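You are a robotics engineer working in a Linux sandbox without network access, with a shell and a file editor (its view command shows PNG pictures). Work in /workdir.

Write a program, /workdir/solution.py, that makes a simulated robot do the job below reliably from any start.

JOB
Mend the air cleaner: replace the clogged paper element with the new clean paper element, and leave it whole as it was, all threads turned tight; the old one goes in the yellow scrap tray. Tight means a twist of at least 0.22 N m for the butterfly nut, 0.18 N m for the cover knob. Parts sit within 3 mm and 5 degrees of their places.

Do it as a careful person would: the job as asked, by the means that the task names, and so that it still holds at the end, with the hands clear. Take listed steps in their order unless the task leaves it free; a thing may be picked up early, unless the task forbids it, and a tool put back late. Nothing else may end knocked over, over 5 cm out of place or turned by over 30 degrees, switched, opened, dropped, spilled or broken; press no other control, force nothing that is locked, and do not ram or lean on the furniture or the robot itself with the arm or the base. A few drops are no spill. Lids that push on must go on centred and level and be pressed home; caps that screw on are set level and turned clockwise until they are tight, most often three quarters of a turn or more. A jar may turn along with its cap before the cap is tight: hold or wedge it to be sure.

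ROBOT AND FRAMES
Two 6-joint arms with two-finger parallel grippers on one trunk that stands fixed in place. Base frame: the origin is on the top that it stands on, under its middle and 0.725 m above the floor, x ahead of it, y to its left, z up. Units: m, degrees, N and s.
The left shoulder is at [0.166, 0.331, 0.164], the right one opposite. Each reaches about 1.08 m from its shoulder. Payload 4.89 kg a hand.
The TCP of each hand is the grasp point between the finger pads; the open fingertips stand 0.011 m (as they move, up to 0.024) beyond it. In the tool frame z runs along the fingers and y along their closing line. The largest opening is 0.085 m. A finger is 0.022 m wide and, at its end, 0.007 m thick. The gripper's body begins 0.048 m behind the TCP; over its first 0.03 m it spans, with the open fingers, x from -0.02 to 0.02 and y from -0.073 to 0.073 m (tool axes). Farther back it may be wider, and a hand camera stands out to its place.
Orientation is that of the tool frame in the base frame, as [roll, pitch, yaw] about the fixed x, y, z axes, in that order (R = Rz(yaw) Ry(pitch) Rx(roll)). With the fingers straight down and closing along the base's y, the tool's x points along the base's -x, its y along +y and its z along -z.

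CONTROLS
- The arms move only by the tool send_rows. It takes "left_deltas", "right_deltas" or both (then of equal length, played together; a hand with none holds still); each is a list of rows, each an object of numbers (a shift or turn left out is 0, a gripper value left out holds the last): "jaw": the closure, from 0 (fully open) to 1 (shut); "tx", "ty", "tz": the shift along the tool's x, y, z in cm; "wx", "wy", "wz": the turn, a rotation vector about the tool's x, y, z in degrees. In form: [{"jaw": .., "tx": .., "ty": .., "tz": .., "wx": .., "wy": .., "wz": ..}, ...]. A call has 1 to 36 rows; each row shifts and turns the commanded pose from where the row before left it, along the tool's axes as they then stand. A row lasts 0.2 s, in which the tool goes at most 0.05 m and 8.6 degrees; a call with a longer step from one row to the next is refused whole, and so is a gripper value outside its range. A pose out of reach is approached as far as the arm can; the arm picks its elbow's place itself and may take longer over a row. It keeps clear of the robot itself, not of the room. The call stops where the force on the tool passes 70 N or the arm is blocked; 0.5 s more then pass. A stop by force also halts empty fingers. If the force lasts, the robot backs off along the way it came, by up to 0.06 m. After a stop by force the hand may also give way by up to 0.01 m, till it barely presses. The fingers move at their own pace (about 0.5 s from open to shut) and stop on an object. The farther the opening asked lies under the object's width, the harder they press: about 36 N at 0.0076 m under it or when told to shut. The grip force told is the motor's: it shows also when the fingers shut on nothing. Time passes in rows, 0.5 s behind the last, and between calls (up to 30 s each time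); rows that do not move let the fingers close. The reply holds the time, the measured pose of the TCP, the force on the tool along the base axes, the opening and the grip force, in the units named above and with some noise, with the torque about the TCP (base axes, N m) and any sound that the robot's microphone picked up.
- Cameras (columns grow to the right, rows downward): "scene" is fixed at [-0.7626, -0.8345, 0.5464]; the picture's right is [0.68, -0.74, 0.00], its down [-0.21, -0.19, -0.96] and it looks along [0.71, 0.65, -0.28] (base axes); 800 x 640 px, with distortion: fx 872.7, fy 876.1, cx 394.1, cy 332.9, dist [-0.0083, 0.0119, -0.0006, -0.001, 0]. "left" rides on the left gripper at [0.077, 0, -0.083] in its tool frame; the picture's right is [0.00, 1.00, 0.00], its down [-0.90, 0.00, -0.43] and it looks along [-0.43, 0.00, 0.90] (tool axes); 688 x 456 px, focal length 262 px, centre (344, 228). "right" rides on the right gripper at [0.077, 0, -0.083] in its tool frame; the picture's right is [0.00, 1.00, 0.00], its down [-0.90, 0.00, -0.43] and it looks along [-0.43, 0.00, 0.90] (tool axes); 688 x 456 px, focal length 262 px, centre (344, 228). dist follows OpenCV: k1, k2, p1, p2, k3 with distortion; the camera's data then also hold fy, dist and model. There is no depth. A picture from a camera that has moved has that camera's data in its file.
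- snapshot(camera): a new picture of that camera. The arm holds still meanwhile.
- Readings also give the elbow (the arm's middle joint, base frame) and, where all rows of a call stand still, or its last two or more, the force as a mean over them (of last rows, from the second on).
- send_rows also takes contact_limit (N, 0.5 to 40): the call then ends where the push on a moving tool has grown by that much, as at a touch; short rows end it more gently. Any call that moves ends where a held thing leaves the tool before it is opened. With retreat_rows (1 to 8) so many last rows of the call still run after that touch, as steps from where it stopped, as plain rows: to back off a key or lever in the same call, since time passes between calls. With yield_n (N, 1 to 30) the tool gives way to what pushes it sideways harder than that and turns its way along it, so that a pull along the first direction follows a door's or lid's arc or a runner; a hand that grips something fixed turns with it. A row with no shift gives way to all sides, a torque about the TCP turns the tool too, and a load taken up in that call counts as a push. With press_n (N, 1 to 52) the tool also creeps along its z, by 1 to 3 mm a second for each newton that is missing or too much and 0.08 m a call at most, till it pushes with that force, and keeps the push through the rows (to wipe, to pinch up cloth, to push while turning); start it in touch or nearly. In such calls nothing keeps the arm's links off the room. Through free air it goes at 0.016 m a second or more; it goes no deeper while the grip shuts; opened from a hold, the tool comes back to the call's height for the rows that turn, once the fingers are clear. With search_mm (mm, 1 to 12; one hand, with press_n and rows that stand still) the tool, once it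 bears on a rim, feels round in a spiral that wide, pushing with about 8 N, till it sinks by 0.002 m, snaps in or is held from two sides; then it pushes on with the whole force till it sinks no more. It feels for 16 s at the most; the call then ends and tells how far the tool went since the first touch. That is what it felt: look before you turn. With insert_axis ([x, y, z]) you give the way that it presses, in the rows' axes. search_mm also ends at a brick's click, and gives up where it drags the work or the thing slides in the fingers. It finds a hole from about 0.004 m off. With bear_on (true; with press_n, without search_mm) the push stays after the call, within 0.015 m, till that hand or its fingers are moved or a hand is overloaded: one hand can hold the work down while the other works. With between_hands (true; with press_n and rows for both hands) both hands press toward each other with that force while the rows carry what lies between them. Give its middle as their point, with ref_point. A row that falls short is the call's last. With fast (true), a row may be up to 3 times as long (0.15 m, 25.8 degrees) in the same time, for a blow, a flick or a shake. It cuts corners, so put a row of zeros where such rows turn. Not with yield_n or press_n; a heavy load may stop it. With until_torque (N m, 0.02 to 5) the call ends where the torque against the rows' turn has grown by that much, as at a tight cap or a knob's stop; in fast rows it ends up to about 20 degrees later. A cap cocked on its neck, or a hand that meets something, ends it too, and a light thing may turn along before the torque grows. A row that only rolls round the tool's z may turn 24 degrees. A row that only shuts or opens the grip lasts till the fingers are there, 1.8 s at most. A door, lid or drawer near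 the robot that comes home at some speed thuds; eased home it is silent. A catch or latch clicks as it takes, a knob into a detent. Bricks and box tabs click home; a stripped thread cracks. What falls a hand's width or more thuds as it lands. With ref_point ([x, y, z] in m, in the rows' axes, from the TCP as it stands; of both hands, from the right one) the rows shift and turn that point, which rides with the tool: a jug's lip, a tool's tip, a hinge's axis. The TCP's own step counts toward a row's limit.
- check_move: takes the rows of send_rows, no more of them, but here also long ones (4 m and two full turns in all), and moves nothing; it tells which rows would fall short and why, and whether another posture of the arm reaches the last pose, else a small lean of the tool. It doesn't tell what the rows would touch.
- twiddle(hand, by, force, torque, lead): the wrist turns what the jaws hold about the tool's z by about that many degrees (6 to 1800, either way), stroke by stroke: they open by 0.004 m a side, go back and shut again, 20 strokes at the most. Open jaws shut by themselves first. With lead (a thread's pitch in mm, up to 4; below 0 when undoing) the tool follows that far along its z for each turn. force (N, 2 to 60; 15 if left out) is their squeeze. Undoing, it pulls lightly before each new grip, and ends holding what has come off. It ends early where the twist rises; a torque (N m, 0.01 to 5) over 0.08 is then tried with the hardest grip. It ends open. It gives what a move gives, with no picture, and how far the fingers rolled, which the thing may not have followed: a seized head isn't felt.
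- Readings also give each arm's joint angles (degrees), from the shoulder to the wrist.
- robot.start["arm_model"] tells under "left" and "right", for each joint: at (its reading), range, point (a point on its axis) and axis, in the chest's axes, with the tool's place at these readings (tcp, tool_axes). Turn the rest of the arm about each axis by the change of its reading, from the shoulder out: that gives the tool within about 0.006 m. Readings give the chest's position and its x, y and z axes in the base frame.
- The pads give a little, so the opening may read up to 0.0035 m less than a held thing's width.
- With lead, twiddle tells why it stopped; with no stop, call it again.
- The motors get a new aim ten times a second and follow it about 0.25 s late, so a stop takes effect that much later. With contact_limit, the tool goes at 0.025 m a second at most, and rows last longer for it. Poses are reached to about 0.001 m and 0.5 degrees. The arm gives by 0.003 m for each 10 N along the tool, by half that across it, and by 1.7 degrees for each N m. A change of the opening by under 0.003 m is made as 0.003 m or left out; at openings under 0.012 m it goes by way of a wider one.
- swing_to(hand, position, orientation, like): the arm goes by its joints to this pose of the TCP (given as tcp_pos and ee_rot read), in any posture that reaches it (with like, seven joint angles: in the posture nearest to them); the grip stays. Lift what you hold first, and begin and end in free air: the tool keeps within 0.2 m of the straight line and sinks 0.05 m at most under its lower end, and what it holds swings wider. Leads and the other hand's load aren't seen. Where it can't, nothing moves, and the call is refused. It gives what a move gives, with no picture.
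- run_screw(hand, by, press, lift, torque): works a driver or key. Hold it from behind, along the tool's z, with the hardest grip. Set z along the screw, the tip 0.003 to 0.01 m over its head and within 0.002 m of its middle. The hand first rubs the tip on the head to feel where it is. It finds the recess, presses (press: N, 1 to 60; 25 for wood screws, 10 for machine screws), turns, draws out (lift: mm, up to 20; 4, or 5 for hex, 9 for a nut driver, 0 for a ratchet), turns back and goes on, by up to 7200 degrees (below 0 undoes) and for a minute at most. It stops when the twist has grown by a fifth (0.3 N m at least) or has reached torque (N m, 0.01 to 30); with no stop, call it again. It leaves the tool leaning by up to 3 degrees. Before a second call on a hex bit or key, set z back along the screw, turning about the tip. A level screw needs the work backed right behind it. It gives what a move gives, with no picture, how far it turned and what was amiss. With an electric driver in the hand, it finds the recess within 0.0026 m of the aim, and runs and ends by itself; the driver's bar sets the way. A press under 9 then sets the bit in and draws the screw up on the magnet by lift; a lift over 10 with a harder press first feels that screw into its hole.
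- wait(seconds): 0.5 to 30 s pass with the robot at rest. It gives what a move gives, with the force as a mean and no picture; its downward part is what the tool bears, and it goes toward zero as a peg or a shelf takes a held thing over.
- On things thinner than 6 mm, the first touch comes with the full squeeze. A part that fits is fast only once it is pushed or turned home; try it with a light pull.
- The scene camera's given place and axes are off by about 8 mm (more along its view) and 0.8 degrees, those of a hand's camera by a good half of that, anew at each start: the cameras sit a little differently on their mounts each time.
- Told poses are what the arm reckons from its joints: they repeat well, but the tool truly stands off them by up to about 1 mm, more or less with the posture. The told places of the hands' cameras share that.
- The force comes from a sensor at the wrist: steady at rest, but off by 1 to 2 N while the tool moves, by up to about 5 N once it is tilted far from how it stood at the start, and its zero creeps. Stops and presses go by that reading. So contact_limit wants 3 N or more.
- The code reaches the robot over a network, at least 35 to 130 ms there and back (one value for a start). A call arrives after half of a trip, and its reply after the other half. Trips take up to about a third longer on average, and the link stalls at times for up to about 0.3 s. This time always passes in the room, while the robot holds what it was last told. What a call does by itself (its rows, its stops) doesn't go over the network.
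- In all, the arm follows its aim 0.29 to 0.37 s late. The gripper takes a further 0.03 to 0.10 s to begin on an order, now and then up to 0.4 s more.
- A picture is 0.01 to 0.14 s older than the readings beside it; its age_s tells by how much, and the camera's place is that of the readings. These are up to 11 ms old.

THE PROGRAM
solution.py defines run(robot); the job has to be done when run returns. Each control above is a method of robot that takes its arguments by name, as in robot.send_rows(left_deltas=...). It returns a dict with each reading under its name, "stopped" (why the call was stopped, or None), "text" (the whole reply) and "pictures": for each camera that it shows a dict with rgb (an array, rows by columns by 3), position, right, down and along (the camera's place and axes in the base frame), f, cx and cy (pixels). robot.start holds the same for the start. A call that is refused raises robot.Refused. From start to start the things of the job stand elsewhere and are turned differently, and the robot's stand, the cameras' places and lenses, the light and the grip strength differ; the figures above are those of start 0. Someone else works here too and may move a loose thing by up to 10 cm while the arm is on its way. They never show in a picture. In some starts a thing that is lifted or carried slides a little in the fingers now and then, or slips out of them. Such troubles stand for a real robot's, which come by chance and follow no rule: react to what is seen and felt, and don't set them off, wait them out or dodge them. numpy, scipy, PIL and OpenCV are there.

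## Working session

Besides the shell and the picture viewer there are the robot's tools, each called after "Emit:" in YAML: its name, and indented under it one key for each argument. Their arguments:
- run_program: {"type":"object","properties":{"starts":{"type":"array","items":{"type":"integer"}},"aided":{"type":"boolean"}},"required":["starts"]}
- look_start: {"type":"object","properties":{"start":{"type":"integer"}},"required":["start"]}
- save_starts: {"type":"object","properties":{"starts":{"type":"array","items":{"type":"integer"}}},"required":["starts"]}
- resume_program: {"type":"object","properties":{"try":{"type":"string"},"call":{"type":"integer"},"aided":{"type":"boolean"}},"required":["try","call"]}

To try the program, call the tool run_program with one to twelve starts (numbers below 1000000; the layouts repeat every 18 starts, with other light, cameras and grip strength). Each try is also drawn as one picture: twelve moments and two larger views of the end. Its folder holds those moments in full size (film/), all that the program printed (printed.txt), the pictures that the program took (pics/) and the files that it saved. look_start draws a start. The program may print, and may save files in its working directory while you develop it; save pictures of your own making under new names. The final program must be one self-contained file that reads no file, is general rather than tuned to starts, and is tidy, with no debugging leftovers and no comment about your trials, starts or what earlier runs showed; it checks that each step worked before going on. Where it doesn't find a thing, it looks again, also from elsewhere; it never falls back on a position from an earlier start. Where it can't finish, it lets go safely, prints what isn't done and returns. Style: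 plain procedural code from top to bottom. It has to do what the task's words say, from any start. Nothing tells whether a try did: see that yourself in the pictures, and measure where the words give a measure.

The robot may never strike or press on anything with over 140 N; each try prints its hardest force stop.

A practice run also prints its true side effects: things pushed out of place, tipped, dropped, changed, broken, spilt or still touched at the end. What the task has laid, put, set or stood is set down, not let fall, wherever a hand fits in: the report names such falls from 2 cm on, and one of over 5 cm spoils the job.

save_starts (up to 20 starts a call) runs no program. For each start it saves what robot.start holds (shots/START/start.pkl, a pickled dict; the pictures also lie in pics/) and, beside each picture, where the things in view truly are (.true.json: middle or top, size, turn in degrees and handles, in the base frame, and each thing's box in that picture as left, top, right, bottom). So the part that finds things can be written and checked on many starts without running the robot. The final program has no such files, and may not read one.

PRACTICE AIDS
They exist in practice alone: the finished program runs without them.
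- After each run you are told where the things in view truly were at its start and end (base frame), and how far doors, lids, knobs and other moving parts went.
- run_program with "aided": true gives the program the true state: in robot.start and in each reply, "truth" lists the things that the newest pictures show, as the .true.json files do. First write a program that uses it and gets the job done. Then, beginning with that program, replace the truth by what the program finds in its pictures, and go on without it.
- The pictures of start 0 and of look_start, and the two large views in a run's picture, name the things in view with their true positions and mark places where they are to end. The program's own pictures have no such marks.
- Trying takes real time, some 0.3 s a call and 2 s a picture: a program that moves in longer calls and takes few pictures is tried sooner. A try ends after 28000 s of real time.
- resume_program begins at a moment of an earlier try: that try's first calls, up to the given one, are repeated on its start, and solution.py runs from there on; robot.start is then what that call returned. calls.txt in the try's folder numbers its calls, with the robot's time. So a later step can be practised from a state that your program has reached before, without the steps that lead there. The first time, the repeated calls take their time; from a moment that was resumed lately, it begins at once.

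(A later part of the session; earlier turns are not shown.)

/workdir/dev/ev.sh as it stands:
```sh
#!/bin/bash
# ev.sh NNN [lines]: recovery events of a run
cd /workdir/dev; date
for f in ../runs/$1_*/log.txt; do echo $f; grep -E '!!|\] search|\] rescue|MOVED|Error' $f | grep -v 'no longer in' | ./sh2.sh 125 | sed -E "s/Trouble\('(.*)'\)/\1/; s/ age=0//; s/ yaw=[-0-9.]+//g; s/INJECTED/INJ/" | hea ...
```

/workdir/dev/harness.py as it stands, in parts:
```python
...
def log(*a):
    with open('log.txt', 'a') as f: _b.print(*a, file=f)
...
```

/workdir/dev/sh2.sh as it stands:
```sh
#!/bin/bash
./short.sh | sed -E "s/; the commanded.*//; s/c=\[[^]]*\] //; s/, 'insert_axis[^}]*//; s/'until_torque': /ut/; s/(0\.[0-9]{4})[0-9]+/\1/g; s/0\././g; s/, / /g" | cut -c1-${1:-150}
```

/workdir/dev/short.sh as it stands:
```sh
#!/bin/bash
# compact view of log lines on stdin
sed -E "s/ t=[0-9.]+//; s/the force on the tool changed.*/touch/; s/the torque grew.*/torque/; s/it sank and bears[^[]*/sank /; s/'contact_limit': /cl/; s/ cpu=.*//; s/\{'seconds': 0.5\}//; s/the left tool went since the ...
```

Emit:
run_program:
  starts: [3,5,8,10,11,15]
  aided: true

```text
start 3: the program ran to its end; ended at 1118 s after 760 calls; force stops 0; side effects: none; picture: runs/022_start3/film.png
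truly, at the start (base frame, m): clean paper element middle [0.274, -0.058, 0.026], turned -104.0 degrees; cleaner cover middle [0.02, 0.12, 0.081], turned -90.0 degrees; cover knob middle [0.02, 0.12, 0.146], turned -90.0 degrees; air cleaner leaflet middle [0.358, 0.281, 0.133], turned -101.0 degrees
truly, at the end (base frame, m): clean paper element middle [0.274, -0.058, 0.026], turned -104.0 degrees; foam sleeve middle [0.02, 0.12, 0.053], turned -90.0 degrees; element lid middle [0.02, 0.12, 0.085], turned -89.0 degrees; rubber seal middle [0.276, 0.029, 0.011], turned 65.0 degrees; cleaner cover middle [0.44, -0.08, 0.055], turned -54.0 degrees; butterfly nut middle [0.161, 0.06, 0.009], turned -70.0 degrees; cover knob middle [0.14, 0.12, 0.01], turned 83.0 degrees; air scrap top [0.17, -0.27, 0.004], turned -90.0 degrees; air cleaner leaflet middle [0.358, 0.281, 0.133], turned -101.0 degrees; yellow scrap tray middle [0.17, -0.27, 0.015], turned -90.0 degrees
Trouble: the cover is no longer in the fingers
Trouble: the nut is no longer in the fingers
Trouble: the seal is no longer in the fingers
Trouble: there is no clear way for the hand
Trouble: there is no clear way for the hand
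Trouble: there is no clear way for the hand
Trouble: there is no clear way for the hand
Trouble: there is no clear way for the hand
Trouble: there is no clear way for the hand
Trouble: there is no clear way for the hand
Trouble: the seal is no longer in the fingers
Trouble: there is no clear way for the hand
Stopped: gave up on the seal.
Not done: take off the seal, take off the lid, take off the foam, take off the old element, put on the new element, put on the foam, put on the lid, put on the seal, put on the nut, put on the cover, put on the knob

start 5: the program ran to its end; ended at 1708 s after 959 calls; force stops 0; side effects: none; picture: runs/022_start5/film.png
truly, at the start (base frame, m): clean paper element middle [0.152, 0.108, 0.026], turned 61.0 degrees; cleaner cover middle [0.02, 0.12, 0.081], turned -90.0 degrees; cover knob middle [0.02, 0.12, 0.146], turned -90.0 degrees
truly, at the end (base frame, m): cleaner cover middle [0.021, 0.12, 0.081], turned -107.0 degrees; cover knob middle [0.02, 0.12, 0.146], turned -39.0 degrees; clogged paper element middle [0.234, -0.164, 0.03], turned -39.0 degrees; air scrap top [0.232, -0.165, 0.004], turned -92.0 degrees; air cleaner leaflet middle [0.372, 0.238, 0.133], turned -88.0 degrees; yellow scrap tray middle [0.232, -0.165, 0.015], turned -92.0 degrees
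Trouble: the knob is no longer in the fingers
Trouble: the knob is not where it should be
Trouble: the cover is no longer in the fingers
Trouble: the nut is no longer in the fingers
Trouble: the seal is no longer in the fingers
Trouble: there is no clear way for the hand
Trouble: the fingers did not close on the foam
The air cleaner is mended.

start 8: the program ran to its end; ended at 498 s after 331 calls; force stops 0; side effects: none; picture: runs/022_start8/film.png
truly, at the start (base frame, m): clean paper element middle [0.237, -0.055, 0.026], turned -171.0 degrees; cleaner cover middle [0.07, 0.12, 0.081], turned -90.0 degrees; cover knob middle [0.07, 0.12, 0.146], turned -90.0 degrees; air scrap top [0.22, -0.27, 0.004], turned -90.0 degrees; air cleaner leaflet middle [0.412, 0.273, 0.133], turned -94.0 degrees
truly, at the end (base frame, m): clean paper element middle [0.236, -0.055, 0.026], turned -171.0 degrees; foam sleeve middle [0.07, 0.12, 0.053], turned -90.0 degrees; element lid middle [0.07, 0.12, 0.085], turned -90.0 degrees; rubber seal middle [0.07, 0.12, 0.095], turned -90.0 degrees; cleaner cover middle [0.304, 0.012, 0.045], turned -64.0 degrees; butterfly nut middle [0.07, 0.12, 0.108], turned -90.0 degrees; cover knob middle [0.181, 0.12, 0.01], turned 89.0 degrees; clogged paper element middle [0.07, 0.12, 0.052], turned -90.0 degrees; air scrap top [0.22, -0.27, 0.004], turned -90.0 degrees; air cleaner leaflet middle [0.412, 0.273, 0.133], turned -94.0 degrees; yellow scrap tray middle [0.22, -0.27, 0.015], turned -90.0 degrees
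Trouble: the cover is no longer in the fingers
Trouble: there is no clear way for the hand
Trouble: there is no clear way for the hand
Trouble: there is no clear way for the hand
Trouble: there is no clear way for the hand
Trouble: there is no clear way for the hand
Trouble: there is no clear way for the hand
Trouble: there is no clear way for the hand
Trouble: there is no clear way for the hand
Trouble: there is no clear way for the hand
Stopped: gave up on the cover.
Not done: take off the cover, take off the nut, take off the seal, take off the lid, take off the foam, take off the old element, put on the new element, put on the foam, put on the lid, put on the seal, put on the nut, put on the cover, put on the knob

start 10: the program ran to its end; ended at 544 s after 283 calls; force stops 0; side effects: none; picture: runs/022_start10/film.png
truly, at the start (base frame, m): clean paper element middle [0.142, -0.022, 0.026], turned 52.0 degrees; cleaner cover middle [0.07, 0.12, 0.081], turned -90.0 degrees; cover knob middle [0.07, 0.12, 0.146], turned -90.0 degrees; air scrap top [0.22, -0.27, 0.004], turned -90.0 degrees; air cleaner leaflet middle [0.45, 0.226, 0.133], turned -82.0 degrees
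truly, at the end (base frame, m): clean paper element middle [0.093, -0.098, 0.026], turned 53.0 degrees; cleaner cover middle [0.07, 0.12, 0.081], turned -90.0 degrees; cover knob middle [0.221, -0.003, 0.01], turned -24.0 degrees; air scrap top [0.22, -0.27, 0.004], turned -90.0 degrees; yellow scrap tray middle [0.22, -0.27, 0.015], turned -90.0 degrees
Trouble: the knob is no longer in the fingers
Trouble: the knob did not get down to the bench
Trouble: the knob did not get down to the bench
Trouble: the knob is no longer in the fingers
Trouble: the knob is nowhere to be seen
Trouble: the knob is nowhere to be seen
Stopped: gave up on the knob.
Not done: take off the knob, take off the cover, take off the nut, take off the seal, take off the lid, take off the foam, take off the old element, put on the new element, put on the foam, put on the lid, put on the seal, put on the nut, put on the cover, put on the knob

start 11: the program ran to its end; ended at 1767 s after 1001 calls; force stops 0; side effects: none; picture: runs/022_start11/film.png
truly, at the start (base frame, m): clean paper element middle [0.181, 0.013, 0.026], turned 9.0 degrees; cleaner cover middle [0.02, 0.12, 0.081], turned -90.0 degrees; cover knob middle [0.02, 0.12, 0.146], turned -90.0 degrees; air cleaner leaflet middle [0.368, 0.275, 0.133], turned -100.0 degrees
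truly, at the end (base frame, m): cleaner cover middle [0.02, 0.121, 0.081], turned -89.0 degrees; cover knob middle [0.02, 0.12, 0.146], turned 1.0 degrees; clogged paper element middle [0.168, -0.269, 0.03], turned -106.0 degrees; air scrap top [0.17, -0.27, 0.004], turned -90.0 degrees; air cleaner leaflet middle [0.368, 0.275, 0.133], turned -100.0 degrees
Trouble: the knob is no longer in the fingers
Trouble: the fingers met something on their way to the knob
Trouble: the fingers met something on their way to the knob
Trouble: the fingers met something on their way to the knob
Trouble: the fingers met something on their way to the knob
Trouble: the knob could not be stood up
Trouble: the lid is no longer in the fingers
Trouble: the old element is no longer in the fingers
Trouble: the lid is no longer in the fingers
The air cleaner is mended.

start 15: the program ran to its end; ended at 1356 s after 978 calls; force stops 0; side effects: none; picture: runs/022_start15/film.png
truly, at the start (base frame, m): clean paper element middle [0.167, 0.057, 0.026], turned -140.0 degrees; cleaner cover middle [0.02, 0.17, 0.081], turned -90.0 degrees; cover knob middle [0.02, 0.17, 0.146], turned -90.0 degrees; air scrap top [0.17, -0.22, 0.004], turned -90.0 degrees; air cleaner leaflet middle [0.388, 0.288, 0.133], turned -92.0 degrees
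truly, at the end (base frame, m): foam sleeve middle [0.019, 0.169, 0.053], turned -80.0 degrees; element lid middle [0.02, 0.17, 0.085], turned -9.0 degrees; rubber seal middle [0.02, 0.169, 0.111], turned 37.0 degrees; cleaner cover middle [0.321, -0.06, 0.055], turned -70.0 degrees; butterfly nut middle [0.24, 0.16, 0.009], turned -12.0 degrees; cover knob middle [0.188, 0.135, 0.01], turned 165.0 degrees; clogged paper element middle [0.171, -0.221, 0.03], turned -46.0 degrees; air scrap top [0.17, -0.22, 0.004], turned -90.0 degrees; air cleaner leaflet middle [0.393, 0.287, 0.133], turned -91.0 degrees
Trouble: the lid is no longer in the fingers
Trouble: the lid is no longer in the fingers
Trouble: the lid is no longer in the fingers
Trouble: the lid is no longer in the fingers
Trouble: the seal is no longer in the fingers
Trouble: the fingers met something on their way to the seal
Trouble: the fingers met something on their way to the seal
Trouble: the fingers met something on their way to the seal
Trouble: the fingers met something on their way to the seal
Trouble: the seal is not on its seat
Trouble: the seal is not on its seat
Trouble: there is no clear way for the hand
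Trouble: there is no clear way for the hand
Trouble: the seal is not on its seat
Stopped: gave up on the seal.
Not done: put on the seal, put on the nut, put on the cover, put on the knob
```

```bash
/workdir/dev/ev.sh 022 14
```

```text
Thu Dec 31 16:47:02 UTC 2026
../runs/022_start10/log.txt
[131] !! INJ slip of knob at [.1087 .1206 .2013]
[151] search knob -> .6119 tilt=178.6 err=[ 139.4 1.7 -172.8] true tilt=0 age=22
[166] !! rescue knob: the knob did not get down to the bench
[173] !! take_off knob: the knob did not get down to the bench
[177] !! INJ slip of knob at [.1366 -.0839 .093]
[208] MOVED clean paper element [.142 -.021 .026] yaw 52.0 (call 207) -> [.109 -.074 .026] yaw 54.0 tilt 0
[209] MOVED clean paper element [.109 -.074 .026] yaw 54.0 (call 208) -> [.107 -.076 .026] yaw 54.0 tilt 0
[210] MOVED clean paper element [.107 -.076 .026] yaw 54.0 (call 209) -> [.093 -.098 .026] yaw 53.0 tilt 0
[281] !! search knob: Lost('the knob is nowhere to be seen')
[282] !! search knob: Lost('the knob is nowhere to be seen')
../runs/022_start11/log.txt
[131] !! INJ slip of knob at [.1286 .1186 .1185]
[151] search knob -> .6475 tilt=.7 err=[-.5 -.2 -1.2] true tilt=0
[157] !! take_off knob: the fingers met something on their way to the knob
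[185] search knob -> .574 tilt=3.5 err=[-.4 -.4 -.8] true tilt=0
[191] !! take_off knob: the fingers met something on their way to the knob
[219] search knob -> .5569 tilt=1.5 err=[-.1 -.3 -.9] true tilt=0
[225] !! take_off knob: the fingers met something on their way to the knob
[253] search knob -> .561 tilt=3.4 err=[-.2 -.6 -.7] true tilt=0
[259] !! take_off knob: the fingers met something on their way to the knob
[278] search knob -> .6283 tilt=35.1 err=[-.6 1.1 -.8] true tilt=0
[314] search knob -> .6659 tilt=4.0 err=[-1.2 .3 -. ] true tilt=35
[314] rescue knob -> tilt=4.0 err=[-1.2 .3 -. ] true tilt=35
[350] search knob -> .7293 tilt=.5 err=[-.7 .1 -1.1] true tilt=0
[350] rescue knob -> tilt=.5 err=[-.7 .1 -1.1] true tilt=0
../runs/022_start15/log.txt
[303] !! INJ slip of lid at [.0986 .0291 .2013]
[323] search lid -> .8044 tilt=.5 err=[-.8 -.1 -.9] true tilt=0
[335] !! INJ slip of lid at [.1031 .0728 .1032]
[355] search lid -> .7996 tilt=.4 err=[-1.2 -.4 -.6] true tilt=0
[480] search lid -> .7498 tilt=.6 err=[-.8 .1 -.8] true tilt=0
[492] !! INJ slip of lid at [.108 .121 .1048]
[512] search lid -> .7542 tilt=.8 err=[-1. .3 -.4] true tilt=0
[543] !! INJ slip of seal at [.1087 .1409 .198]
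[563] search seal -> .6579 tilt=89.7 err=[-1.7 -.5 .7] true tilt=90
[569] !! rescue seal: the fingers met something on their way to the seal
[588] search seal -> .6572 tilt=9.0 err=[-1.6 -.8 .4] true tilt=90
[594] !! rescue seal: the fingers met something on their way to the seal
[613] search seal -> .657 tilt=89.8 err=[-1.6 -.6 .9] true tilt=90
[619] MOVED air cleaner leaflet [.388 .288 .133] yaw -92.0 (call 618) -> [.393 .287 .133] yaw -91.0 tilt 0
../runs/022_start3/log.txt
[166] search cover -> .7957 tilt=.1 err=[ .3 -.4 .3] true tilt=0
[297] !! INJ slip of nut at [.1025 .0853 .1712]
[317] search nut -> .5642 tilt=.6 err=[-. -.5 -.5] true tilt=0
[362] search nut -> .5083 tilt=1.9 err=[ .2 -.5 -.8] true tilt=0
[362] rescue nut -> tilt=1.9 err=[ .2 -.5 -.8] true tilt=0
[392] !! INJ slip of seal at [.0727 .0667 .1978]
[457] search seal -> .6256 tilt=9.9 err=[ .4 .2 -.6] true tilt=90
[458] !! rescue seal: there is no clear way for the hand
[486] search seal -> .6362 tilt=103.4 err=[-209.1 54.1 .8] true tilt=90
[487] !! rescue seal: there is no clear way for the hand
[524] search seal -> .6854 tilt=9.0 err=[-24. 36.6 .1] true tilt=90
[525] !! rescue seal: there is no clear way for the hand
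[562] search seal -> .6292 tilt=98.8 err=[-223.2 229.2 .7] true tilt=90 age=13
[563] !! rescue seal: there is no clear way for the hand
../runs/022_start5/log.txt
[131] !! INJ slip of knob at [.1051 .0612 .2018]
[151] search knob -> .6182 tilt=178.5 err=[ 12.6 -98.2 -173.2] true tilt=0 age=22
[168] !! find knob: the knob is not where it should be
[269] search knob -> .5213 tilt=88.4 err=[.7 .5 1. ] true tilt=90
[305] search knob -> .7199 tilt=1.0 err=[.5 .9 .2] true tilt=0
[305] rescue knob -> tilt=1.0 err=[.5 .9 .2] true tilt=0
[335] !! INJ slip of cover at [.1673 -.0502 .2925]
[354] search cover -> .7542 tilt=.4 err=[.9 .3 1.2] true tilt=0
[484] !! INJ slip of nut at [.2205 .1597 .055]
[504] search nut -> .5 tilt=.6 err=[.3 .6 . ] true tilt=0
[534] !! INJ slip of seal at [.0902 .0993 .1502]
[554] search seal -> .7371 tilt=2.0 err=[.9 .3 .4] true tilt=0
[608] !! sits_at old element: there is no clear way for the hand
[627] search old element -> .7393 tilt=.2 err=[.5 .7 1.3] true tilt=0
../runs/022_start8/log.txt
[149] !! INJ slip of cover at [.312 -.0681 .1954]
[169] search cover -> .6604 tilt=89.7 err=[ .2 -.5 -.4] true tilt=90
[170] !! rescue cover: there is no clear way for the hand
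[189] search cover -> .6704 tilt=89.6 err=[ .4 -1. -.1] true tilt=90
[190] !! rescue cover: there is no clear way for the hand
[209] search cover -> .6622 tilt=89.6 err=[ .5 -.8 -.1] true tilt=90
[210] !! rescue cover: there is no clear way for the hand
[229] search cover -> .6741 tilt=89.4 err=[ .2 -.8 -.2] true tilt=90
[230] !! rescue cover: there is no clear way for the hand
[249] search cover -> .6565 tilt=89.4 err=[ .4 -.6 -.2] true tilt=90
[250] !! rescue cover: there is no clear way for the hand
[269] search cover -> .6652 tilt=89.6 err=[ .3 -.6 -.1] true tilt=90
[270] !! rescue cover: there is no clear way for the hand
[289] search cover -> .6699 tilt=89.6 err=[ .3 -.8 -.2] true tilt=90
```

```bash
cd /workdir/dev; sed -i 's/s\/0\\\.\/.\/g/s\/\\b0\\.\/.\/g/' sh2.sh; cat > seg.sh <<'E'
#!/bin/bash
# seg.sh TRY FROM TO: log lines of these calls
awk -v a=$2 -v b=$3 '{n=$1; gsub(/[^0-9]/,"",n); if (n+0>=a && n+0<=b) print}' /workdir/runs/$1/log.txt | /workdir/dev/sh2.sh 400 | sed -E 's/ Tz=[-0-9.]+//; s/ send / /; s/ age=0//' | cut -c1-${4:-135}
E
chmod +x seg.sh; ./seg.sh 022_start10 152 166; ./seg.sh 022_start10 200 211 200; ./seg.sh 022_start10 280 283 200; echo; ./seg.sh 022_start11 154 157; echo; ./seg.sh 022_start15 566 569;  ./seg.sh 022_start15 616 619; echo; ./seg.sh 022_start5 605 608; grep -B3 'did not close' ../runs/022_start5/log.txt | ./sh2.sh
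```

```text
 .152 jaw .0540 p=[.2114 .1345 .0973] y=-128.1 F=[.1 .2 .3] o=.0541 g=.0 
 .154 p=[.2155 .1358 .0874] y=36.7 F=[1.7 .0 .0] o=.0541 g=.2 
[155] find knob -> tilt=178.6 yaw=-1 err=[ 140.3 11.2 -172.8] true tilt=0 yaw=-90.0 age=26
 .156 p=[.2163 .1362 .0874] y=35.7 F=[1.6 .0 -.4] o=.0541 g=.0 
 .157 {cl6} p=[.2164 .1357 .0276] y=35.7 F=[1.8 -.1 .2] o=.0541 g=.1 
 .158 jaw .0000 p=[.2164 .1358 .0277] y=35.7 F=[1.6 -.2 .6] o=.0313 g=32.9 
 .159 {cl20} p=[.2161 .1359 .0551] y=35.7 F=[2.0 -.6 -.9] o=.0313 g=33.0 
[160] check_hold knob -> .7277 tilt=178.6 yaw=-1 err=[1. 1.3 .6] true tilt=180 yaw=-149.0 held=[-.5 .2 10.1]
 .162 p=[.2041 .1222 .0473] y=102.3 F=[-1.2 -.6 -.5] o=.0313 g=33.0 
[163] check_hold knob -> .5429 tilt=80.3 yaw=1 err=[ .2 -.9 2.2] true tilt=80 yaw=127.0 held=[-.5 .2 10.1]
 .164 p=[.2042 .1222 .0473] y=102.3 F=[-1.4 -.7 -.5] o=.0313 g=33.2 
 .165 {cl5} p=[.2035 .1227 .0208] y=102.2 F=[-1.6 -1.0 -.1] o=.0308 g=32.7 STOP touch
 .166 p=[.2044 .1216 .0798] y=102.3 F=[-1.5 -.8 -.7] o=.0308 g=32.9 
[166] !! rescue knob: Trouble('the knob did not get down to the bench')
 .202 p=[.141 -.0093 .1494] y=118.4 F=[-.2 .1 .3] o=.0 g=26.2 
 .205 p=[.1427 -.0048 .1488] y=-151.2 F=[-.4 -.1 .0] o=.0 g=26.8 
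[208] MOVED clean paper element [.142 -.021 .026] yaw 52.0 (call 207) -> [.109 -.074 .026] yaw 54.0 tilt 0
 .208 p=[.1544 .0141 .101] y=32.3 F=[.4 .2 .3] o=.0 g=26.4 
[209] MOVED clean paper element [.109 -.074 .026] yaw 54.0 (call 208) -> [.107 -.076 .026] yaw 54.0 tilt 0
[210] MOVED clean paper element [.107 -.076 .026] yaw 54.0 (call 209) -> [.093 -.098 .026] yaw 53.0 tilt 0
 .211 p=[.1582 .0134 .1011] y=122.3 F=[.1 .1 .1] o=.0 g=26.9 
 .280 p=[.2109 -.3675 .1747] y=18.5 F=[.2 .1 .5] o=.0 g=26.7 
[281] !! search knob: Lost('the knob is nowhere to be seen')
 .282 p=[.2109 -.3675 .216] y=18.5 F=[.2 -.1 -.2] o=.0 g=26.5 ['left hand out of reach approached as far as the arm can: row 4 (row 4: the arm would meet the other arm; short by .014 m and .0 degrees)
[282] !! search knob: Lost('the knob is nowhere to be seen')
 .283 p=[.2109 -.3675 .216] y=18.5 F=[.1 -.1 -.2] o=.0 g=26.5 ['left hand out of reach approached as far as the arm can: row 1 (row 1: the arm would meet the other arm; short by .013 m and .0 degrees)

 .154 p=[.113 .1186 .0866] y=20.7 F=[-.4 .1 .2] o=.0572 g=.1 
[155] find knob -> tilt=.0 yaw=0 err=[-.7 -.1 -1.2] true tilt=0 yaw=-128.0
 .156 p=[.113 .1187 .0865] y=20.7 F=[-.1 .0 .1] o=.0572 g=.0 
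 .157 {cl6} p=[.1123 .1176 .0372] y=20.7 F=[-.3 .7 1.9] o=.0572 g=.1 STOP touch
[157] !! take_off knob: Trouble('the fingers met something on their way to the knob')

 .566 p=[.1848 .1651 .0886] y=128.9 F=[-.3 .5 1.4] o=.0433 g=.0 
[567] find seal -> tilt=89.7 yaw=-143 err=[-1.3 -1. .7] true tilt=90 yaw=39.0
 .568 p=[.1847 .1651 .0886] y=127.3 F=[-.2 .8 1.3] o=.0433 g=.2 
 .569 {cl6} p=[.1844 .1645 .0412] y=127.3 F=[-.1 .7 1.1] o=.0433 g=.0 STOP touch
[569] !! rescue seal: Trouble('the fingers met something on their way to the seal')
 .616 p=[.1887 .1598 .0858] y=129.4 F=[-1.7 1.5 2.4] o=.0433 g=.0 
[617] find seal -> tilt=89.8 yaw=40 err=[-.5 -1.4 .9] true tilt=90 yaw=39.0
 .618 p=[.1895 .1592 .0848] y=129.9 F=[-1.5 1.5 2.9] o=.0433 g=.2 
[619] MOVED air cleaner leaflet [.388 .288 .133] yaw -92.0 (call 618) -> [.393 .287 .133] yaw -91.0 tilt 0
 .619 {cl6} p=[.189 .1595 .0326] y=129.7 F=[-1.8 1.9 3.5] o=.0433 g=.0 STOP touch
[619] !! rescue seal: Trouble('the fingers met something on their way to the seal')

 .605 jaw .0850 p=[.2397 -.3197 .0387] y=153.7 F=[-.8 -.5 .3] o=.0851 g=.0 
 .606 p=[.2397 -.3198 .0987] y=153.7 F=[-.7 -.7 -.5] o=.0851 g=.1 
[607] find foam -> tilt=.0 yaw=45 err=[1.4 .2 . ] true tilt=0 yaw=-42.0
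[607] take_off foam -> tilt=.0 yaw=45 err=[1.4 .2 . ] true tilt=0 yaw=-42.0
[607] >> take_off old element
 .608 jaw .0820 p=[.2397 -.3198 .0987] y=153.7 F=[-.7 -.6 -.9] o=.0825 g=.1 
[608] !! sits_at old element: Trouble('there is no clear way for the hand')
 .676 send p=[.2424 -.3206 .0994] y=159.1 F=[-.7 -.7 .4] Tz=-.07 o=.0829 g=.0 
 .677 send {cl6} p=[.2423 -.3194 .0384] y=159.1 F=[-.6 -1.0 .3] Tz=-.09 o=.0829 g=.0 
 .678 jaw .0650 p=[.2426 -.3194 .0396] y=159.1 F=[-.3 -1.1 1.9] Tz=-.1 o=.064 g=2.3 
[678] !! put_on foam: Trouble('the fingers did not close on the foam')
```

```bash
cd /workdir/dev; ls -la; wc -l [a-z]_*.py; cat build.sh; cat a_head.py b_motion.py
```

```text
total 312
drwxr-xr-x 2 agent agent  4096 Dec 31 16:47 .
drwxr-xr-x 7 agent agent  4096 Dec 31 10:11 ..
-rw-r--r-- 1 agent agent  6266 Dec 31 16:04 a_head.py
-rw-r--r-- 1 agent agent 12659 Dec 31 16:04 b_motion.py
-rwxr-xr-x 1 agent agent   318 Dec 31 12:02 build.sh
-rw-r--r-- 1 agent agent 17688 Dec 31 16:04 c_vision.py
-rw-r--r-- 1 agent agent 65369 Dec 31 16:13 core.py
-rw-r--r-- 1 agent agent   450 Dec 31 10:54 crops.py
-rw-r--r-- 1 agent agent 10666 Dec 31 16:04 d_survey.py
-rw-r--r-- 1 agent agent  2334 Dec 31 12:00 dims.py
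-rw-r--r-- 1 agent agent   772 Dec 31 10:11 e1.py
-rw-r--r-- 1 agent agent  2037 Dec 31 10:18 e2.py
-rw-r--r-- 1 agent agent  1607 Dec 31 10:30 e3.py
-rw-r--r-- 1 agent agent  1953 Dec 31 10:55 e4.py
-rw-r--r-- 1 agent agent  1681 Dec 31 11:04 e5.py
-rw-r--r-- 1 agent agent  2086 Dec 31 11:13 e6.py
-rw-r--r-- 1 agent agent  1981 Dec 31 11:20 e7.py
-rw-r--r-- 1 agent agent   736 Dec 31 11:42 e8.py
-rw-r--r-- 1 agent agent  2037 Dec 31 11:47 e9.py
-rw-r--r-- 1 agent agent  9748 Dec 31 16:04 e_handling.py
-rw-r--r-- 1 agent agent   543 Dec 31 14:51 ed.py
-rwxr-xr-x 1 agent agent   318 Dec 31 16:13 ev.sh
-rw-r--r-- 1 agent agent  6320 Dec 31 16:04 f_job.py
-rw-r--r-- 1 agent agent  2325 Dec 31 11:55 geo.py
-rw-r--r-- 1 agent agent  5929 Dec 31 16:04 harness.py
-rw-r--r-- 1 agent agent   698 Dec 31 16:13 inj.py
-rw-r--r-- 1 agent agent  4023 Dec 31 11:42 lib0.py
-rw-r--r-- 1 agent agent   176 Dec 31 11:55 m0.npy
-rw-r--r-- 1 agent agent   810 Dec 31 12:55 mkstate.py
-rw-r--r-- 1 agent agent   398 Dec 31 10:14 mont.py
-rw-r--r-- 1 agent agent  1654 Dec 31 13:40 off.py
-rw-r--r-- 1 agent agent  1058 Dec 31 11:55 ov.py
-rwxr-xr-x 1 agent agent   276 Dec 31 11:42 p.sh
-rw-r--r-- 1 agent agent  1054 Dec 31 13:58 rep.py
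-rwxr-xr-x 1 agent agent   262 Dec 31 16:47 seg.sh
-rwxr-xr-x 1 agent agent   194 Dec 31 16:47 sh2.sh
-rwxr-xr-x 1 agent agent   295 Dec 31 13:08 short.sh
-rw-r--r-- 1 agent agent  8820 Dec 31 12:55 state.py
-rw-r--r-- 1 agent agent   428 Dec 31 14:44 stats.py
-rw-r--r-- 1 agent agent   953 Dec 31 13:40 t1.py
-rw-r--r-- 1 agent agent  3985 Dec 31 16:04 t2.py
-rw-r--r-- 1 agent agent   693 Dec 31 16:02 t3.py
-rw-r--r-- 1 agent agent   783 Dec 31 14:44 t4.py
-rw-r--r-- 1 agent agent   901 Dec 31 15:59 t5.py
-rw-r--r-- 1 agent agent   865 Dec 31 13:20 x1.py
-rw-r--r-- 1 agent agent  2022 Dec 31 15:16 z_run.py
  152 a_head.py
  284 b_motion.py
  323 c_vision.py
  201 d_survey.py
  217 e_handling.py
  170 f_job.py
   52 z_run.py
 1399 total
#!/bin/bash
# build.sh [extra files...]: dev build with harness; build.sh final: the plain program
cd /workdir/dev
cat [a-z]_*.py > core.py
if [ "$1" = final ]; then cp core.py ../solution.py; else cat core.py harness.py "$@" > ../solution.py; fi
python3 -c "import ast;ast.parse(open('/workdir/solution.py').read())"
"""Replace the paper element of the air cleaner.

The left arm does the work and the right one is turned out of its way. The left hand's camera
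is first calibrated on the cover; each part is then found by fitting its edges to a picture.

A hand pose is [x, y, z, heading, lean]: heading is the direction of the camera's side of the
hand, lean tips the fingers toward that side. Parts are placed by 4 x 4 frames that have their
origin in the middle of the foot and z along the bore. Units: m, degrees, N.
"""
from contextlib import suppress
from functools import cache
from types import SimpleNamespace

import cv2
import numpy as np
from scipy.spatial.transform import Rotation

MM = 0.001
UP = np.array([0.0, 0.0, 1.0])
WIDE_OPEN = 0.085
STUD_TOP = 0.145
HOVER = 0.06  # from this far above its grip the hand looks at a part
LIFT = 0.028  # a load is carried this far above the bench or the stud
LEANS = (-35, 65)  # the hand can lean this far with its fingertips on the bench
ASKEW = 12  # from this tilt on, a part no longer counts as standing
TRIES = 10
BENCH = np.array([[-0.12, -0.5], [0.58, 0.4]])  # the corners of the top between and before the arms

# In mm: tubes (outer radius, inner radius, from z, to z) and rims (radius, z).
# seat: height of the foot when fitted; width: what the jaws read on it; squeeze: the opening
# asked; grip: height of the TCP over the foot. The two lowest parts are taken with a leaning
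# hand, as the stud would meet the palm of an upright one. tilts: how it can lie after a fall;
# pinch: where along its bore it is taken then.
ELEMENT = SimpleNamespace(
    colour="orange", tubes=[(35, 18, 0, 4), (28, 18, 4, 48), (29, 18, 48, 52)], rims=[(29, 52), (18.1, 52), (35, 2), (18.1, 0)],
    seat=0.026, width=0.057, squeeze=0.052, grip=0.047, lean=35, tilts=(97, 180), pinch=0.045)
PARTS = {
    "knob": SimpleNamespace(
        colour="black", tubes=[(9, 0, 0, 6), (15.5, 0, 6, 17), (13, 0, 17, 19)], rims=[(15.5, 16.5), (15.5, 6), (8.5, 0), (3, 0)],
        seat=0.136, width=0.032, squeeze=0.0, grip=0.0275, lean=0, tilts=(43, 90, 180), pinch=0.0115),
    "cover": SimpleNamespace(
        colour="red", tubes=[(45, 0, 0, 95), (20, 0, 95, 110)], rims=[(45, 0), (45, 95), (20, 110)],
        seat=0.026, width=0.0395, squeeze=0.0, grip=0.1195, lean=0, tilts=(90,), pinch=0.11),
    "nut": SimpleNamespace(
        colour="steel", tubes=[(8.3, 4.2, 0, 9.5)], rims=[(8.3, 9.5), (4.2, 9.5), (8.3, 0), (4.2, 0)],
        seat=0.100, width=0.016, squeeze=0.0, grip=0.026, lean=0, tilts=(90, 132), pinch=0.012),
    "seal": SimpleNamespace(
        colour="blue", tubes=[(10.9, 4.3, 0, 9)], rims=[(10.9, 0), (10.9, 9), (4.3, 9), (4.3, 0)],
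        seat=0.091, width=0.021, squeeze=0.017, grip=0.0255, lean=0, tilts=(90,), pinch=0.0045),
    "lid": SimpleNamespace(
        colour="brass", tubes=[(33, 4.5, 0, 3), (14, 4.5, 3, 13)], rims=[(33, 3), (14, 13), (4.5, 13), (4.5, 0)],
        seat=0.078, width=0.028, squeeze=0.0, grip=0.0285, lean=0, tilts=(180,), pinch=0.0015),
    "foam": SimpleNamespace(
        colour="green", tubes=[(35.5, 29.7, 0, 46)], rims=[(35.5, 46), (29.7, 45), (35.5, 0), (29.7, 0)],
        seat=0.030, width=0.07, squeeze=0.065, grip=0.039, lean=35, tilts=(90,), pinch=0.023),
    "old element": ELEMENT,
    "new element": ELEMENT,
}
WING = np.array([(8.3, 9.5), (13, 17), (18, 17), (19, 9.8), (14.5, 3.6), (8.3, 1.6)])  # outline of a wing in mm: (radius, z)
WING_HALF = 1.75
WING_LAG = 24  # with the jaws on the hub, the wings bear on the fingers at this angle
PITCH = 0.0008
TIGHT = {"nut": 0.22, "knob": 0.18}

# Hue (middle and half width, degrees) and least saturation.
COLOURS = {"red": (357, 14, 0.5), "orange": (14, 13, 0.5), "brass": (44, 14, 0.35), "yellow": (45, 13, 0.6),
           "green": (108, 35, 0.35), "blue": (218, 22, 0.35)}
TRAY = np.array([0.15, 0.12, 0.03])
LEAFLET = SimpleNamespace(width=0.42, depth=0.193, height=0.265, slope=np.tan(np.radians(29.5)))


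class Trouble(Exception):
    """A step did not work."""


class Lost(Trouble):
    """A part was not found anywhere."""


# ---------------------------------------------------------------- geometry

def frame(point, axes=np.eye(3)):
    result = np.eye(4)
    result[:3, :3], result[:3, 3] = axes, point
    return result


def turned(order, *angles):
    return Rotation.from_euler(order, [angles], degrees=True).as_matrix()[0]


def hand_frame(pose):
    return frame(pose[:3], turned("ZXY", pose[3], 180, pose[4]))


def carried(place, points):
    return np.asarray(points) @ place[:3, :3].T + place[:3, 3]


def bearing(vector):
    return np.degrees(np.arctan2(vector[1], vector[0]))


def nearest(angle, to, period=360):
    """The angle's equivalent that lies closest to another."""
    return to + (angle - to + period / 2) % period - period / 2


def raised(pose, by):
    return np.asarray(pose) + [0, 0, by, 0, 0]


def height_of(name):
    return PARTS[name].tubes[-1][3] * MM


def radius_of(name):
    return (WING[:, 0].max() if name == "nut" else max(tube[0] for tube in PARTS[name].tubes)) * MM


def middle_of(name, place):
    return carried(place, [0, 0, height_of(name) / 2])


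def tilt_of(place):
    return np.degrees(np.arccos(np.clip(place[2, 2], -1, 1)))


def resting(name, axes, point):
    """The place of a part with these axes that rests on a level top, with its middle over a point of it."""
    cosine, sine = axes[2, 2], np.hypot(*axes[:2, 2])
    lowest = min(z * cosine - outer * sine for outer, _, *ends in PARTS[name].tubes for z in ends) * MM
    return frame(point - axes[:, 2] * [1, 1, 0] * height_of(name) / 2 - lowest * UP, axes)


def best_of(options):
    """Of pairs (merit, thing), the one with the highest merit."""
    return max(options, key=lambda option: option[0], default=(0.0, None))


def fingertip(opening):
    """How far the fingertips stand beyond the TCP."""
    return np.sqrt(0.058 ** 2 - (opening / 2 - 0.006) ** 2) - 0.034


def between(start, end, step, turn):
    """Poses from just after start to end, at most a step and a turn apart."""
    change = np.asarray(end) - start
    count = int(np.ceil(max(np.linalg.norm(change[:3]) / step, np.linalg.norm(change[3:]) / turn, 1)))
    return [start + change * (i + 1) / count for i in range(count)]


# ---------------------------------------------------------------- moving

def tool(s, hand="left"):
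    return frame(s.reply[hand + "_tcp_pos"], turned("xyz", *s.reply[hand + "_ee_rot"]))


def opening(s):
    return s.reply["left_opening"]


def stopped_by(s, words):
    return words in (s.reply["stopped"] or "")


def rows_through(start, poses):
    rows = []
    for pose in poses:
        end = hand_frame(pose)
        change = np.linalg.inv(start) @ end
        values = np.r_[change[:3, 3] * 100, Rotation.from_matrix(change[:3, :3]).as_rotvec(degrees=True)]
        rows.append(dict(zip(("tx", "ty", "tz", "wx", "wy", "wz"), values.tolist())))
        start = end
    return rows


def adopt_measured_pose(s):
    """Start anew from the readings, after a call that left the commanded pose unknown."""
    s.aim = tool(s)
    s.doubt = np.diag([1.5 * MM] * 3 + [np.radians(0.5)] * 3) ** 2
    heading = nearest(bearing(s.aim[:3, 1]) + 90, 180 - s.reply["left_joint angles"][0] + s.reply["left_joint angles"][6])
    s.pose = np.r_[s.aim[:3, 3], heading, bearing([-s.aim[2, 2], s.aim[2, 0]])]


def send(s, rows, end, **options):
    """Play rows that lead to the pose end; True if they ran out.

    Rows count from the commanded pose, which is not told, so a Kalman filter follows it.
    """
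    s.reply = s.robot.send_rows(left_deltas=rows, **options)
    if s.reply["stopped"] or "press_n" in options or "out of reach" in s.reply["text"]:
        adopt_measured_pose(s)
        return False
    spread = np.eye(6)
    spread[:3, 3:] = np.cross(end[:3] - s.aim[:3, 3], np.eye(3))
    s.doubt = spread @ s.doubt @ spread.T + np.diag([0.03 * MM] * 3 + [np.radians(0.005)] * 3) ** 2
    s.pose = np.array(end, float)
    for row in rows:
        shift = [row.get(key, 0) / 100 for key in ("tx", "ty", "tz")]
        twist = Rotation.from_rotvec([row.get(key, 0) for key in ("wx", "wy", "wz")], degrees=True)
        s.aim = s.aim @ frame(shift, twist.as_matrix())
    if not s.touching:
        seen = tool(s)
        miss = np.r_[seen[:3, 3] - s.aim[:3, 3], Rotation.from_matrix(seen[:3, :3] @ s.aim[:3, :3].T).as_rotvec()]
        gain = s.doubt @ np.linalg.inv(s.doubt + np.diag([0.6 * MM] * 3 + [np.radians(0.2)] * 3) ** 2)
        s.aim, s.doubt = nudged(s.aim, gain @ miss, s.aim[:3, 3]), s.doubt - gain @ s.doubt
    return True


def nudged(place, change, pivot):
    """A frame shifted by change[:3] and turned about the pivot by the rotation vector change[3:]."""
    axes = Rotation.from_rotvec(change[3:]).as_matrix()
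    return frame(pivot + change[:3] - axes @ pivot, axes) @ place


def poses_along(s, waypoints, step, turn):
    poses = [s.pose]
    for waypoint in waypoints:
        if not np.allclose(waypoint, poses[-1]):
            poses += between(poses[-1], waypoint, step, turn)
    return poses[1:] or poses


def move(s, *waypoints, step=0.03, **options):
    """Go through the waypoints in straight lines; True if nothing stopped the hand."""
    poses = poses_along(s, waypoints, step, 7)
    for first in range(0, len(poses), 35):
        batch = poses[first:first + 35]
        if not send(s, rows_through(s.aim, batch) + [{}], batch[-1], **options):
            if s.holding and stopped_by(s, "left the tool"):
                check_hold(s)
            return False
    return True


def spin(s, by, pace=22.5, **options):
    """Turn the upright hand about its own axis, anticlockwise as seen from above, by at most 36 paces."""
    by = np.clip(by, -36 * pace, 36 * pace)
    count = max(1, int(np.ceil(abs(by) / pace)))
    return send(s, [{"wz": float(-by / count)}] * count, s.pose + [0, 0, 0, by, 0], **options)


def jaws(s, width):
    s.reply = s.robot.send_rows(left_deltas=[{"jaw": float(np.clip(1 - width / WIDE_OPEN, 0, 1))}, {}])
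    if s.reply["stopped"]:
        upward_force(s)
        adopt_measured_pose(s)


def upward_force(s):
    s.reply = s.robot.wait(seconds=0.5)
    return s.reply["left_ft_force"][2]


# ---------------------------------------------------------------- keeping clear

def box(middle, half, axes=np.eye(3), rounding=0.0):
    return np.r_[middle, half, rounding, axes.ravel()]


def rod(start, end, radius):
    along = np.subtract(end, start)
    axes = turned("ZY", bearing(along), bearing([along[2], np.hypot(*along[:2])]))
    return box(np.add(start, end) / 2, [0, 0, np.linalg.norm(along) / 2], axes, radius)


def gaps(points, boxes):
    """Distance of each point from each box."""
    boxes = np.asarray(boxes)
    local = ((points - boxes[:, None, :3]) @ boxes[:, 7:].reshape(-1, 3, 3)).transpose(1, 0, 2)
    beyond = np.abs(local) - boxes[:, 3:6]
    return np.linalg.norm(np.maximum(beyond, 0), axis=2) + np.minimum(beyond.max(axis=2), 0) - boxes[:, 6]


def drum(place, radius, height):
    """Boxes that together fill a cylinder."""
    middle = carried(place, [0, 0, height / 2])
    return [box(middle, [0.95 * radius, 0.5 * radius, height / 2], place[:3, :3] @ turned("Z", angle))
            for angle in (0, 60, 120)]


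def obstacles(s, *but):
    boxes = [one for name, group in s.fixtures.items() if name not in but for one in group]
    for name, place in s.places.items():
        if name not in but and name != s.holding:
            for outer, _, low, high in PARTS[name].tubes:
                boxes += drum(place @ frame(low * MM * UP), outer * MM, (high - low) * MM)
            if name == "nut":
                boxes.append(box(carried(place, [0, 0, 10 * MM]), [radius_of(name), WING_HALF * MM, 7 * MM], place[:3, :3]))
    return np.array(boxes)


def arm_direction(s, wrist):
    """The bearing of the plane in which the left arm bends."""
    offset = wrist[:2] - s.shoulder[:2]
    return bearing(offset) + bearing([np.sqrt(max(offset @ offset - 0.134 ** 2, 0)), 0.134])


def easy_heading(s, point):
    """The heading at which the last joint is in the middle of its range."""
    return 180 + arm_direction(s, point)


def hand_balls(s, width):
    """Balls (x, y, z, radius) in the tool's frame that cover the hand with its camera and its load."""
    tip = fingertip(width)
    balls = [(0, 0, -0.075, 0.026), (0, 0, -0.11, 0.042), (0, 0, -0.17, 0.045), (0, 0, -0.245, 0.06),
             (0.085, 0, -0.1, 0.03)]
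    for side in (-1, 1):
        balls += [(0, side * (width / 2 + 0.003), tip - 0.008, 0.012), (0, side * (width / 2 + 0.008), tip - 0.035, 0.017),
                  (0, side * 0.052, -0.055, 0.024), (0, side * 0.045, -0.085, 0.026)]
    if s.holding:
        radius = radius_of(s.holding)
        balls += [(*carried(s.held, [radius * np.cos(angle), radius * np.sin(angle), z]), 0)
                  for angle in np.arange(12) * np.pi / 6 for z in (0, height_of(s.holding))]
    return np.array(balls)


def arm_balls(s, pose):
    """Balls that cover the arm at a pose, from the wrist to the middle of the upper arm; None if it is out of reach."""
    hand = hand_frame(pose)
    wrist = carried(hand, [0, 0, -0.242])
    direction = arm_direction(s, wrist)
    ahead, inward = turned("Z", direction)[:, :2].T
    link = np.cross(inward, hand[:3, 2])
    joint = wrist + 0.1 * link / np.linalg.norm(link) + 0.134 * inward
    span = np.linalg.norm(joint - s.shoulder)
    if (wrist - s.shoulder) @ ahead < 0.18 or not 0.2 < span < 0.805 or abs(pose[3] - 180 - direction) > 150 or joint[2] < 0.08:
        return None
    rise = np.arctan2(joint[2] - s.shoulder[2], (joint - s.shoulder) @ ahead)
    rise += np.arccos((0.425 ** 2 + span ** 2 - 0.392 ** 2) / (2 * 0.425 * span))
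    elbow = s.shoulder + 0.425 * (np.cos(rise) * ahead + np.sin(rise) * UP)
    links = [(joint - 0.144 * inward, joint + 0.005 * inward, 4, 0.052), (joint, elbow, 10, 0.048),
             (elbow - 0.145 * inward, elbow, 3, 0.068),
             ((s.shoulder + elbow) / 2 - 0.138 * inward, elbow - 0.138 * inward, 5, 0.055)]
    return np.vstack([np.c_[np.linspace(start, end, count), np.full(count, radius)] for start, end, count, radius in links])


def clearance(s, poses, width, boxes):
    """The least gap that the hand and arm keep at these poses; negative if one is out of reach or in the bench."""
    hand, balls = hand_balls(s, width), []
    for pose in poses:
        balls += [np.c_[carried(hand_frame(pose), hand[:, :3]), hand[:, 3]], arm_balls(s, pose)]
        if balls[-1] is None:
            return -1.0
    balls = np.vstack(balls)
    return (gaps(balls[:, :3], boxes).min(axis=1) - balls[:, 3]).min() if balls[:, 2].min() > -0.006 else -1.0


def in_reach(s, way):
    rows = rows_through(s.aim, poses_along(s, way, 0.12, 25)[:36])
    return "every row is in reach" in s.robot.check_move(left_deltas=rows)["text"]


def ways_to(s, goal):
    """Many ways to a pose, of level and plumb legs. Short ones come first, and those that keep a load low and off other parts."""
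    chance, ends, ways = np.random.default_rng(0), np.array([s.pose[2], goal[2]]), []
    for wildness in np.linspace(0, 1, 500):
        heights = ends + chance.exponential(0.06, 2) * (chance.random(2) < wildness)
        if not s.holding or chance.random() < 0.2:
            heights[:] = heights.max()
        shares = np.clip(chance.uniform(-0.2, 1.2, 3), 0, 1)[[0, 0, 0, 1, 2]] if wildness else 0.5
        middle = s.pose + shares * (goal - s.pose) + np.r_[chance.normal(0, 0.08, 2) * (chance.random() < wildness), 0, 0, 0]
        way = np.array([s.pose, s.pose, middle, middle, goal, goal])
        way[1:5, 2] = np.repeat(heights, 2)
        ways.append(way)
    corners = np.array(ways)[..., :3]
    points = np.linspace(corners[:, :-1], corners[:, 1:], 8)
    drop = (points[..., 2] - ends.min()) * bool(s.holding)
    for name, place in s.places.items():
        if name != s.holding and not on_stud(s, place):
            drop[np.linalg.norm(points[..., :2] - place[:2, 3], axis=-1) < radius_of(name) + 0.03] *= 2
    costs = (np.linalg.norm(np.diff(corners, axis=1), axis=2) * (0.04 + drop.mean(axis=0))).sum(axis=1)
    return [ways[i] for i in np.argsort(costs.round(4), kind="stable")]


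def way_to(s, goal):
    """The first way to a pose that is in reach and keeps clear of everything known, or else a narrow one, if there is one."""
    boxes, narrow, refusals = obstacles(s), [], 0
    enough = min(0.02, clearance(s, [s.pose, goal], opening(s), boxes) - 2 * MM)
    for way in ways_to(s, np.array(goal, float)):
        lack = 0
        for leg in (2, 1, 3, 0, 4):
            if lack < 0.012:
                room = clearance(s, between(way[leg], way[leg + 1], 0.012, 8), opening(s), boxes)
                lack = max(lack, (min(enough, 0.005) if leg in (0, 4) else max(enough, 0.012)) - room)
        if lack == 0:
            if in_reach(s, way):
                return list(way)
            refusals += 1
            if refusals == 5:
                break
        elif lack < 0.012:
            narrow.append((-lack, list(way)))
    way = best_of(narrow)[1]
    return way if way and in_reach(s, way) else None


def follow(s, way):
    if not move(s, *way):
        raise Trouble(f"the hand was stopped on its way: {s.reply['stopped']}")


def travel(s, *goals):
    """Go to the first of these poses that there is a way to."""
    way = next(filter(None, (way_to(s, goal) for goal in goals[:10])), None)
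    if way is None:
        raise Trouble("there is no clear way for the hand")
    follow(s, way)


def move_right_hand(s, poses):
    rows = rows_through(tool(s, "right"), poses) + [{}] * 2
    for first in range(0, len(rows), 36):
        s.reply = s.robot.send_rows(right_deltas=rows[first:first + 36])
        if s.reply["stopped"]:
            raise Trouble("the right arm could not be turned out of the way")


def stow_right_arm(s):
    """Fold the right arm up over its base, turn it away from the work and note the room it takes."""
    base = np.add(s.robot.start["arm_model"]["right"]["point"][0], s.reply["chest position"])
    hand = tool(s, "right")
    heading = bearing(hand[:3, 0])
    drawn_in = turned("Z", bearing(hand[:3, 3] - base)) @ [0.2, 0, 0.7 - base[2]]
    move_right_hand(s, between(np.r_[hand[:3, 3], heading, 0], np.r_[base + drawn_in, heading, 0], 0.03, 7))
    swings = np.linspace(0, -165 - s.reply["right_joint angles"][0], 34)
    move_right_hand(s, [np.r_[base + turned("Z", swing) @ drawn_in, heading + swing, 0] for swing in swings])
    side = turned("Z", s.reply["right_joint angles"][0])[:, 1]
    elbow = np.array(s.reply["right_elbow"])
    s.fixtures["right arm"] = [rod(*ends, 0.095) for ends in (
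        (base * [1, 1, 0], base), (base, base + 0.14 * side), (base + 0.14 * side, elbow + 0.13 * side),
        (elbow + 0.13 * side, elbow), (elbow, base + 0.8 * UP))]
```

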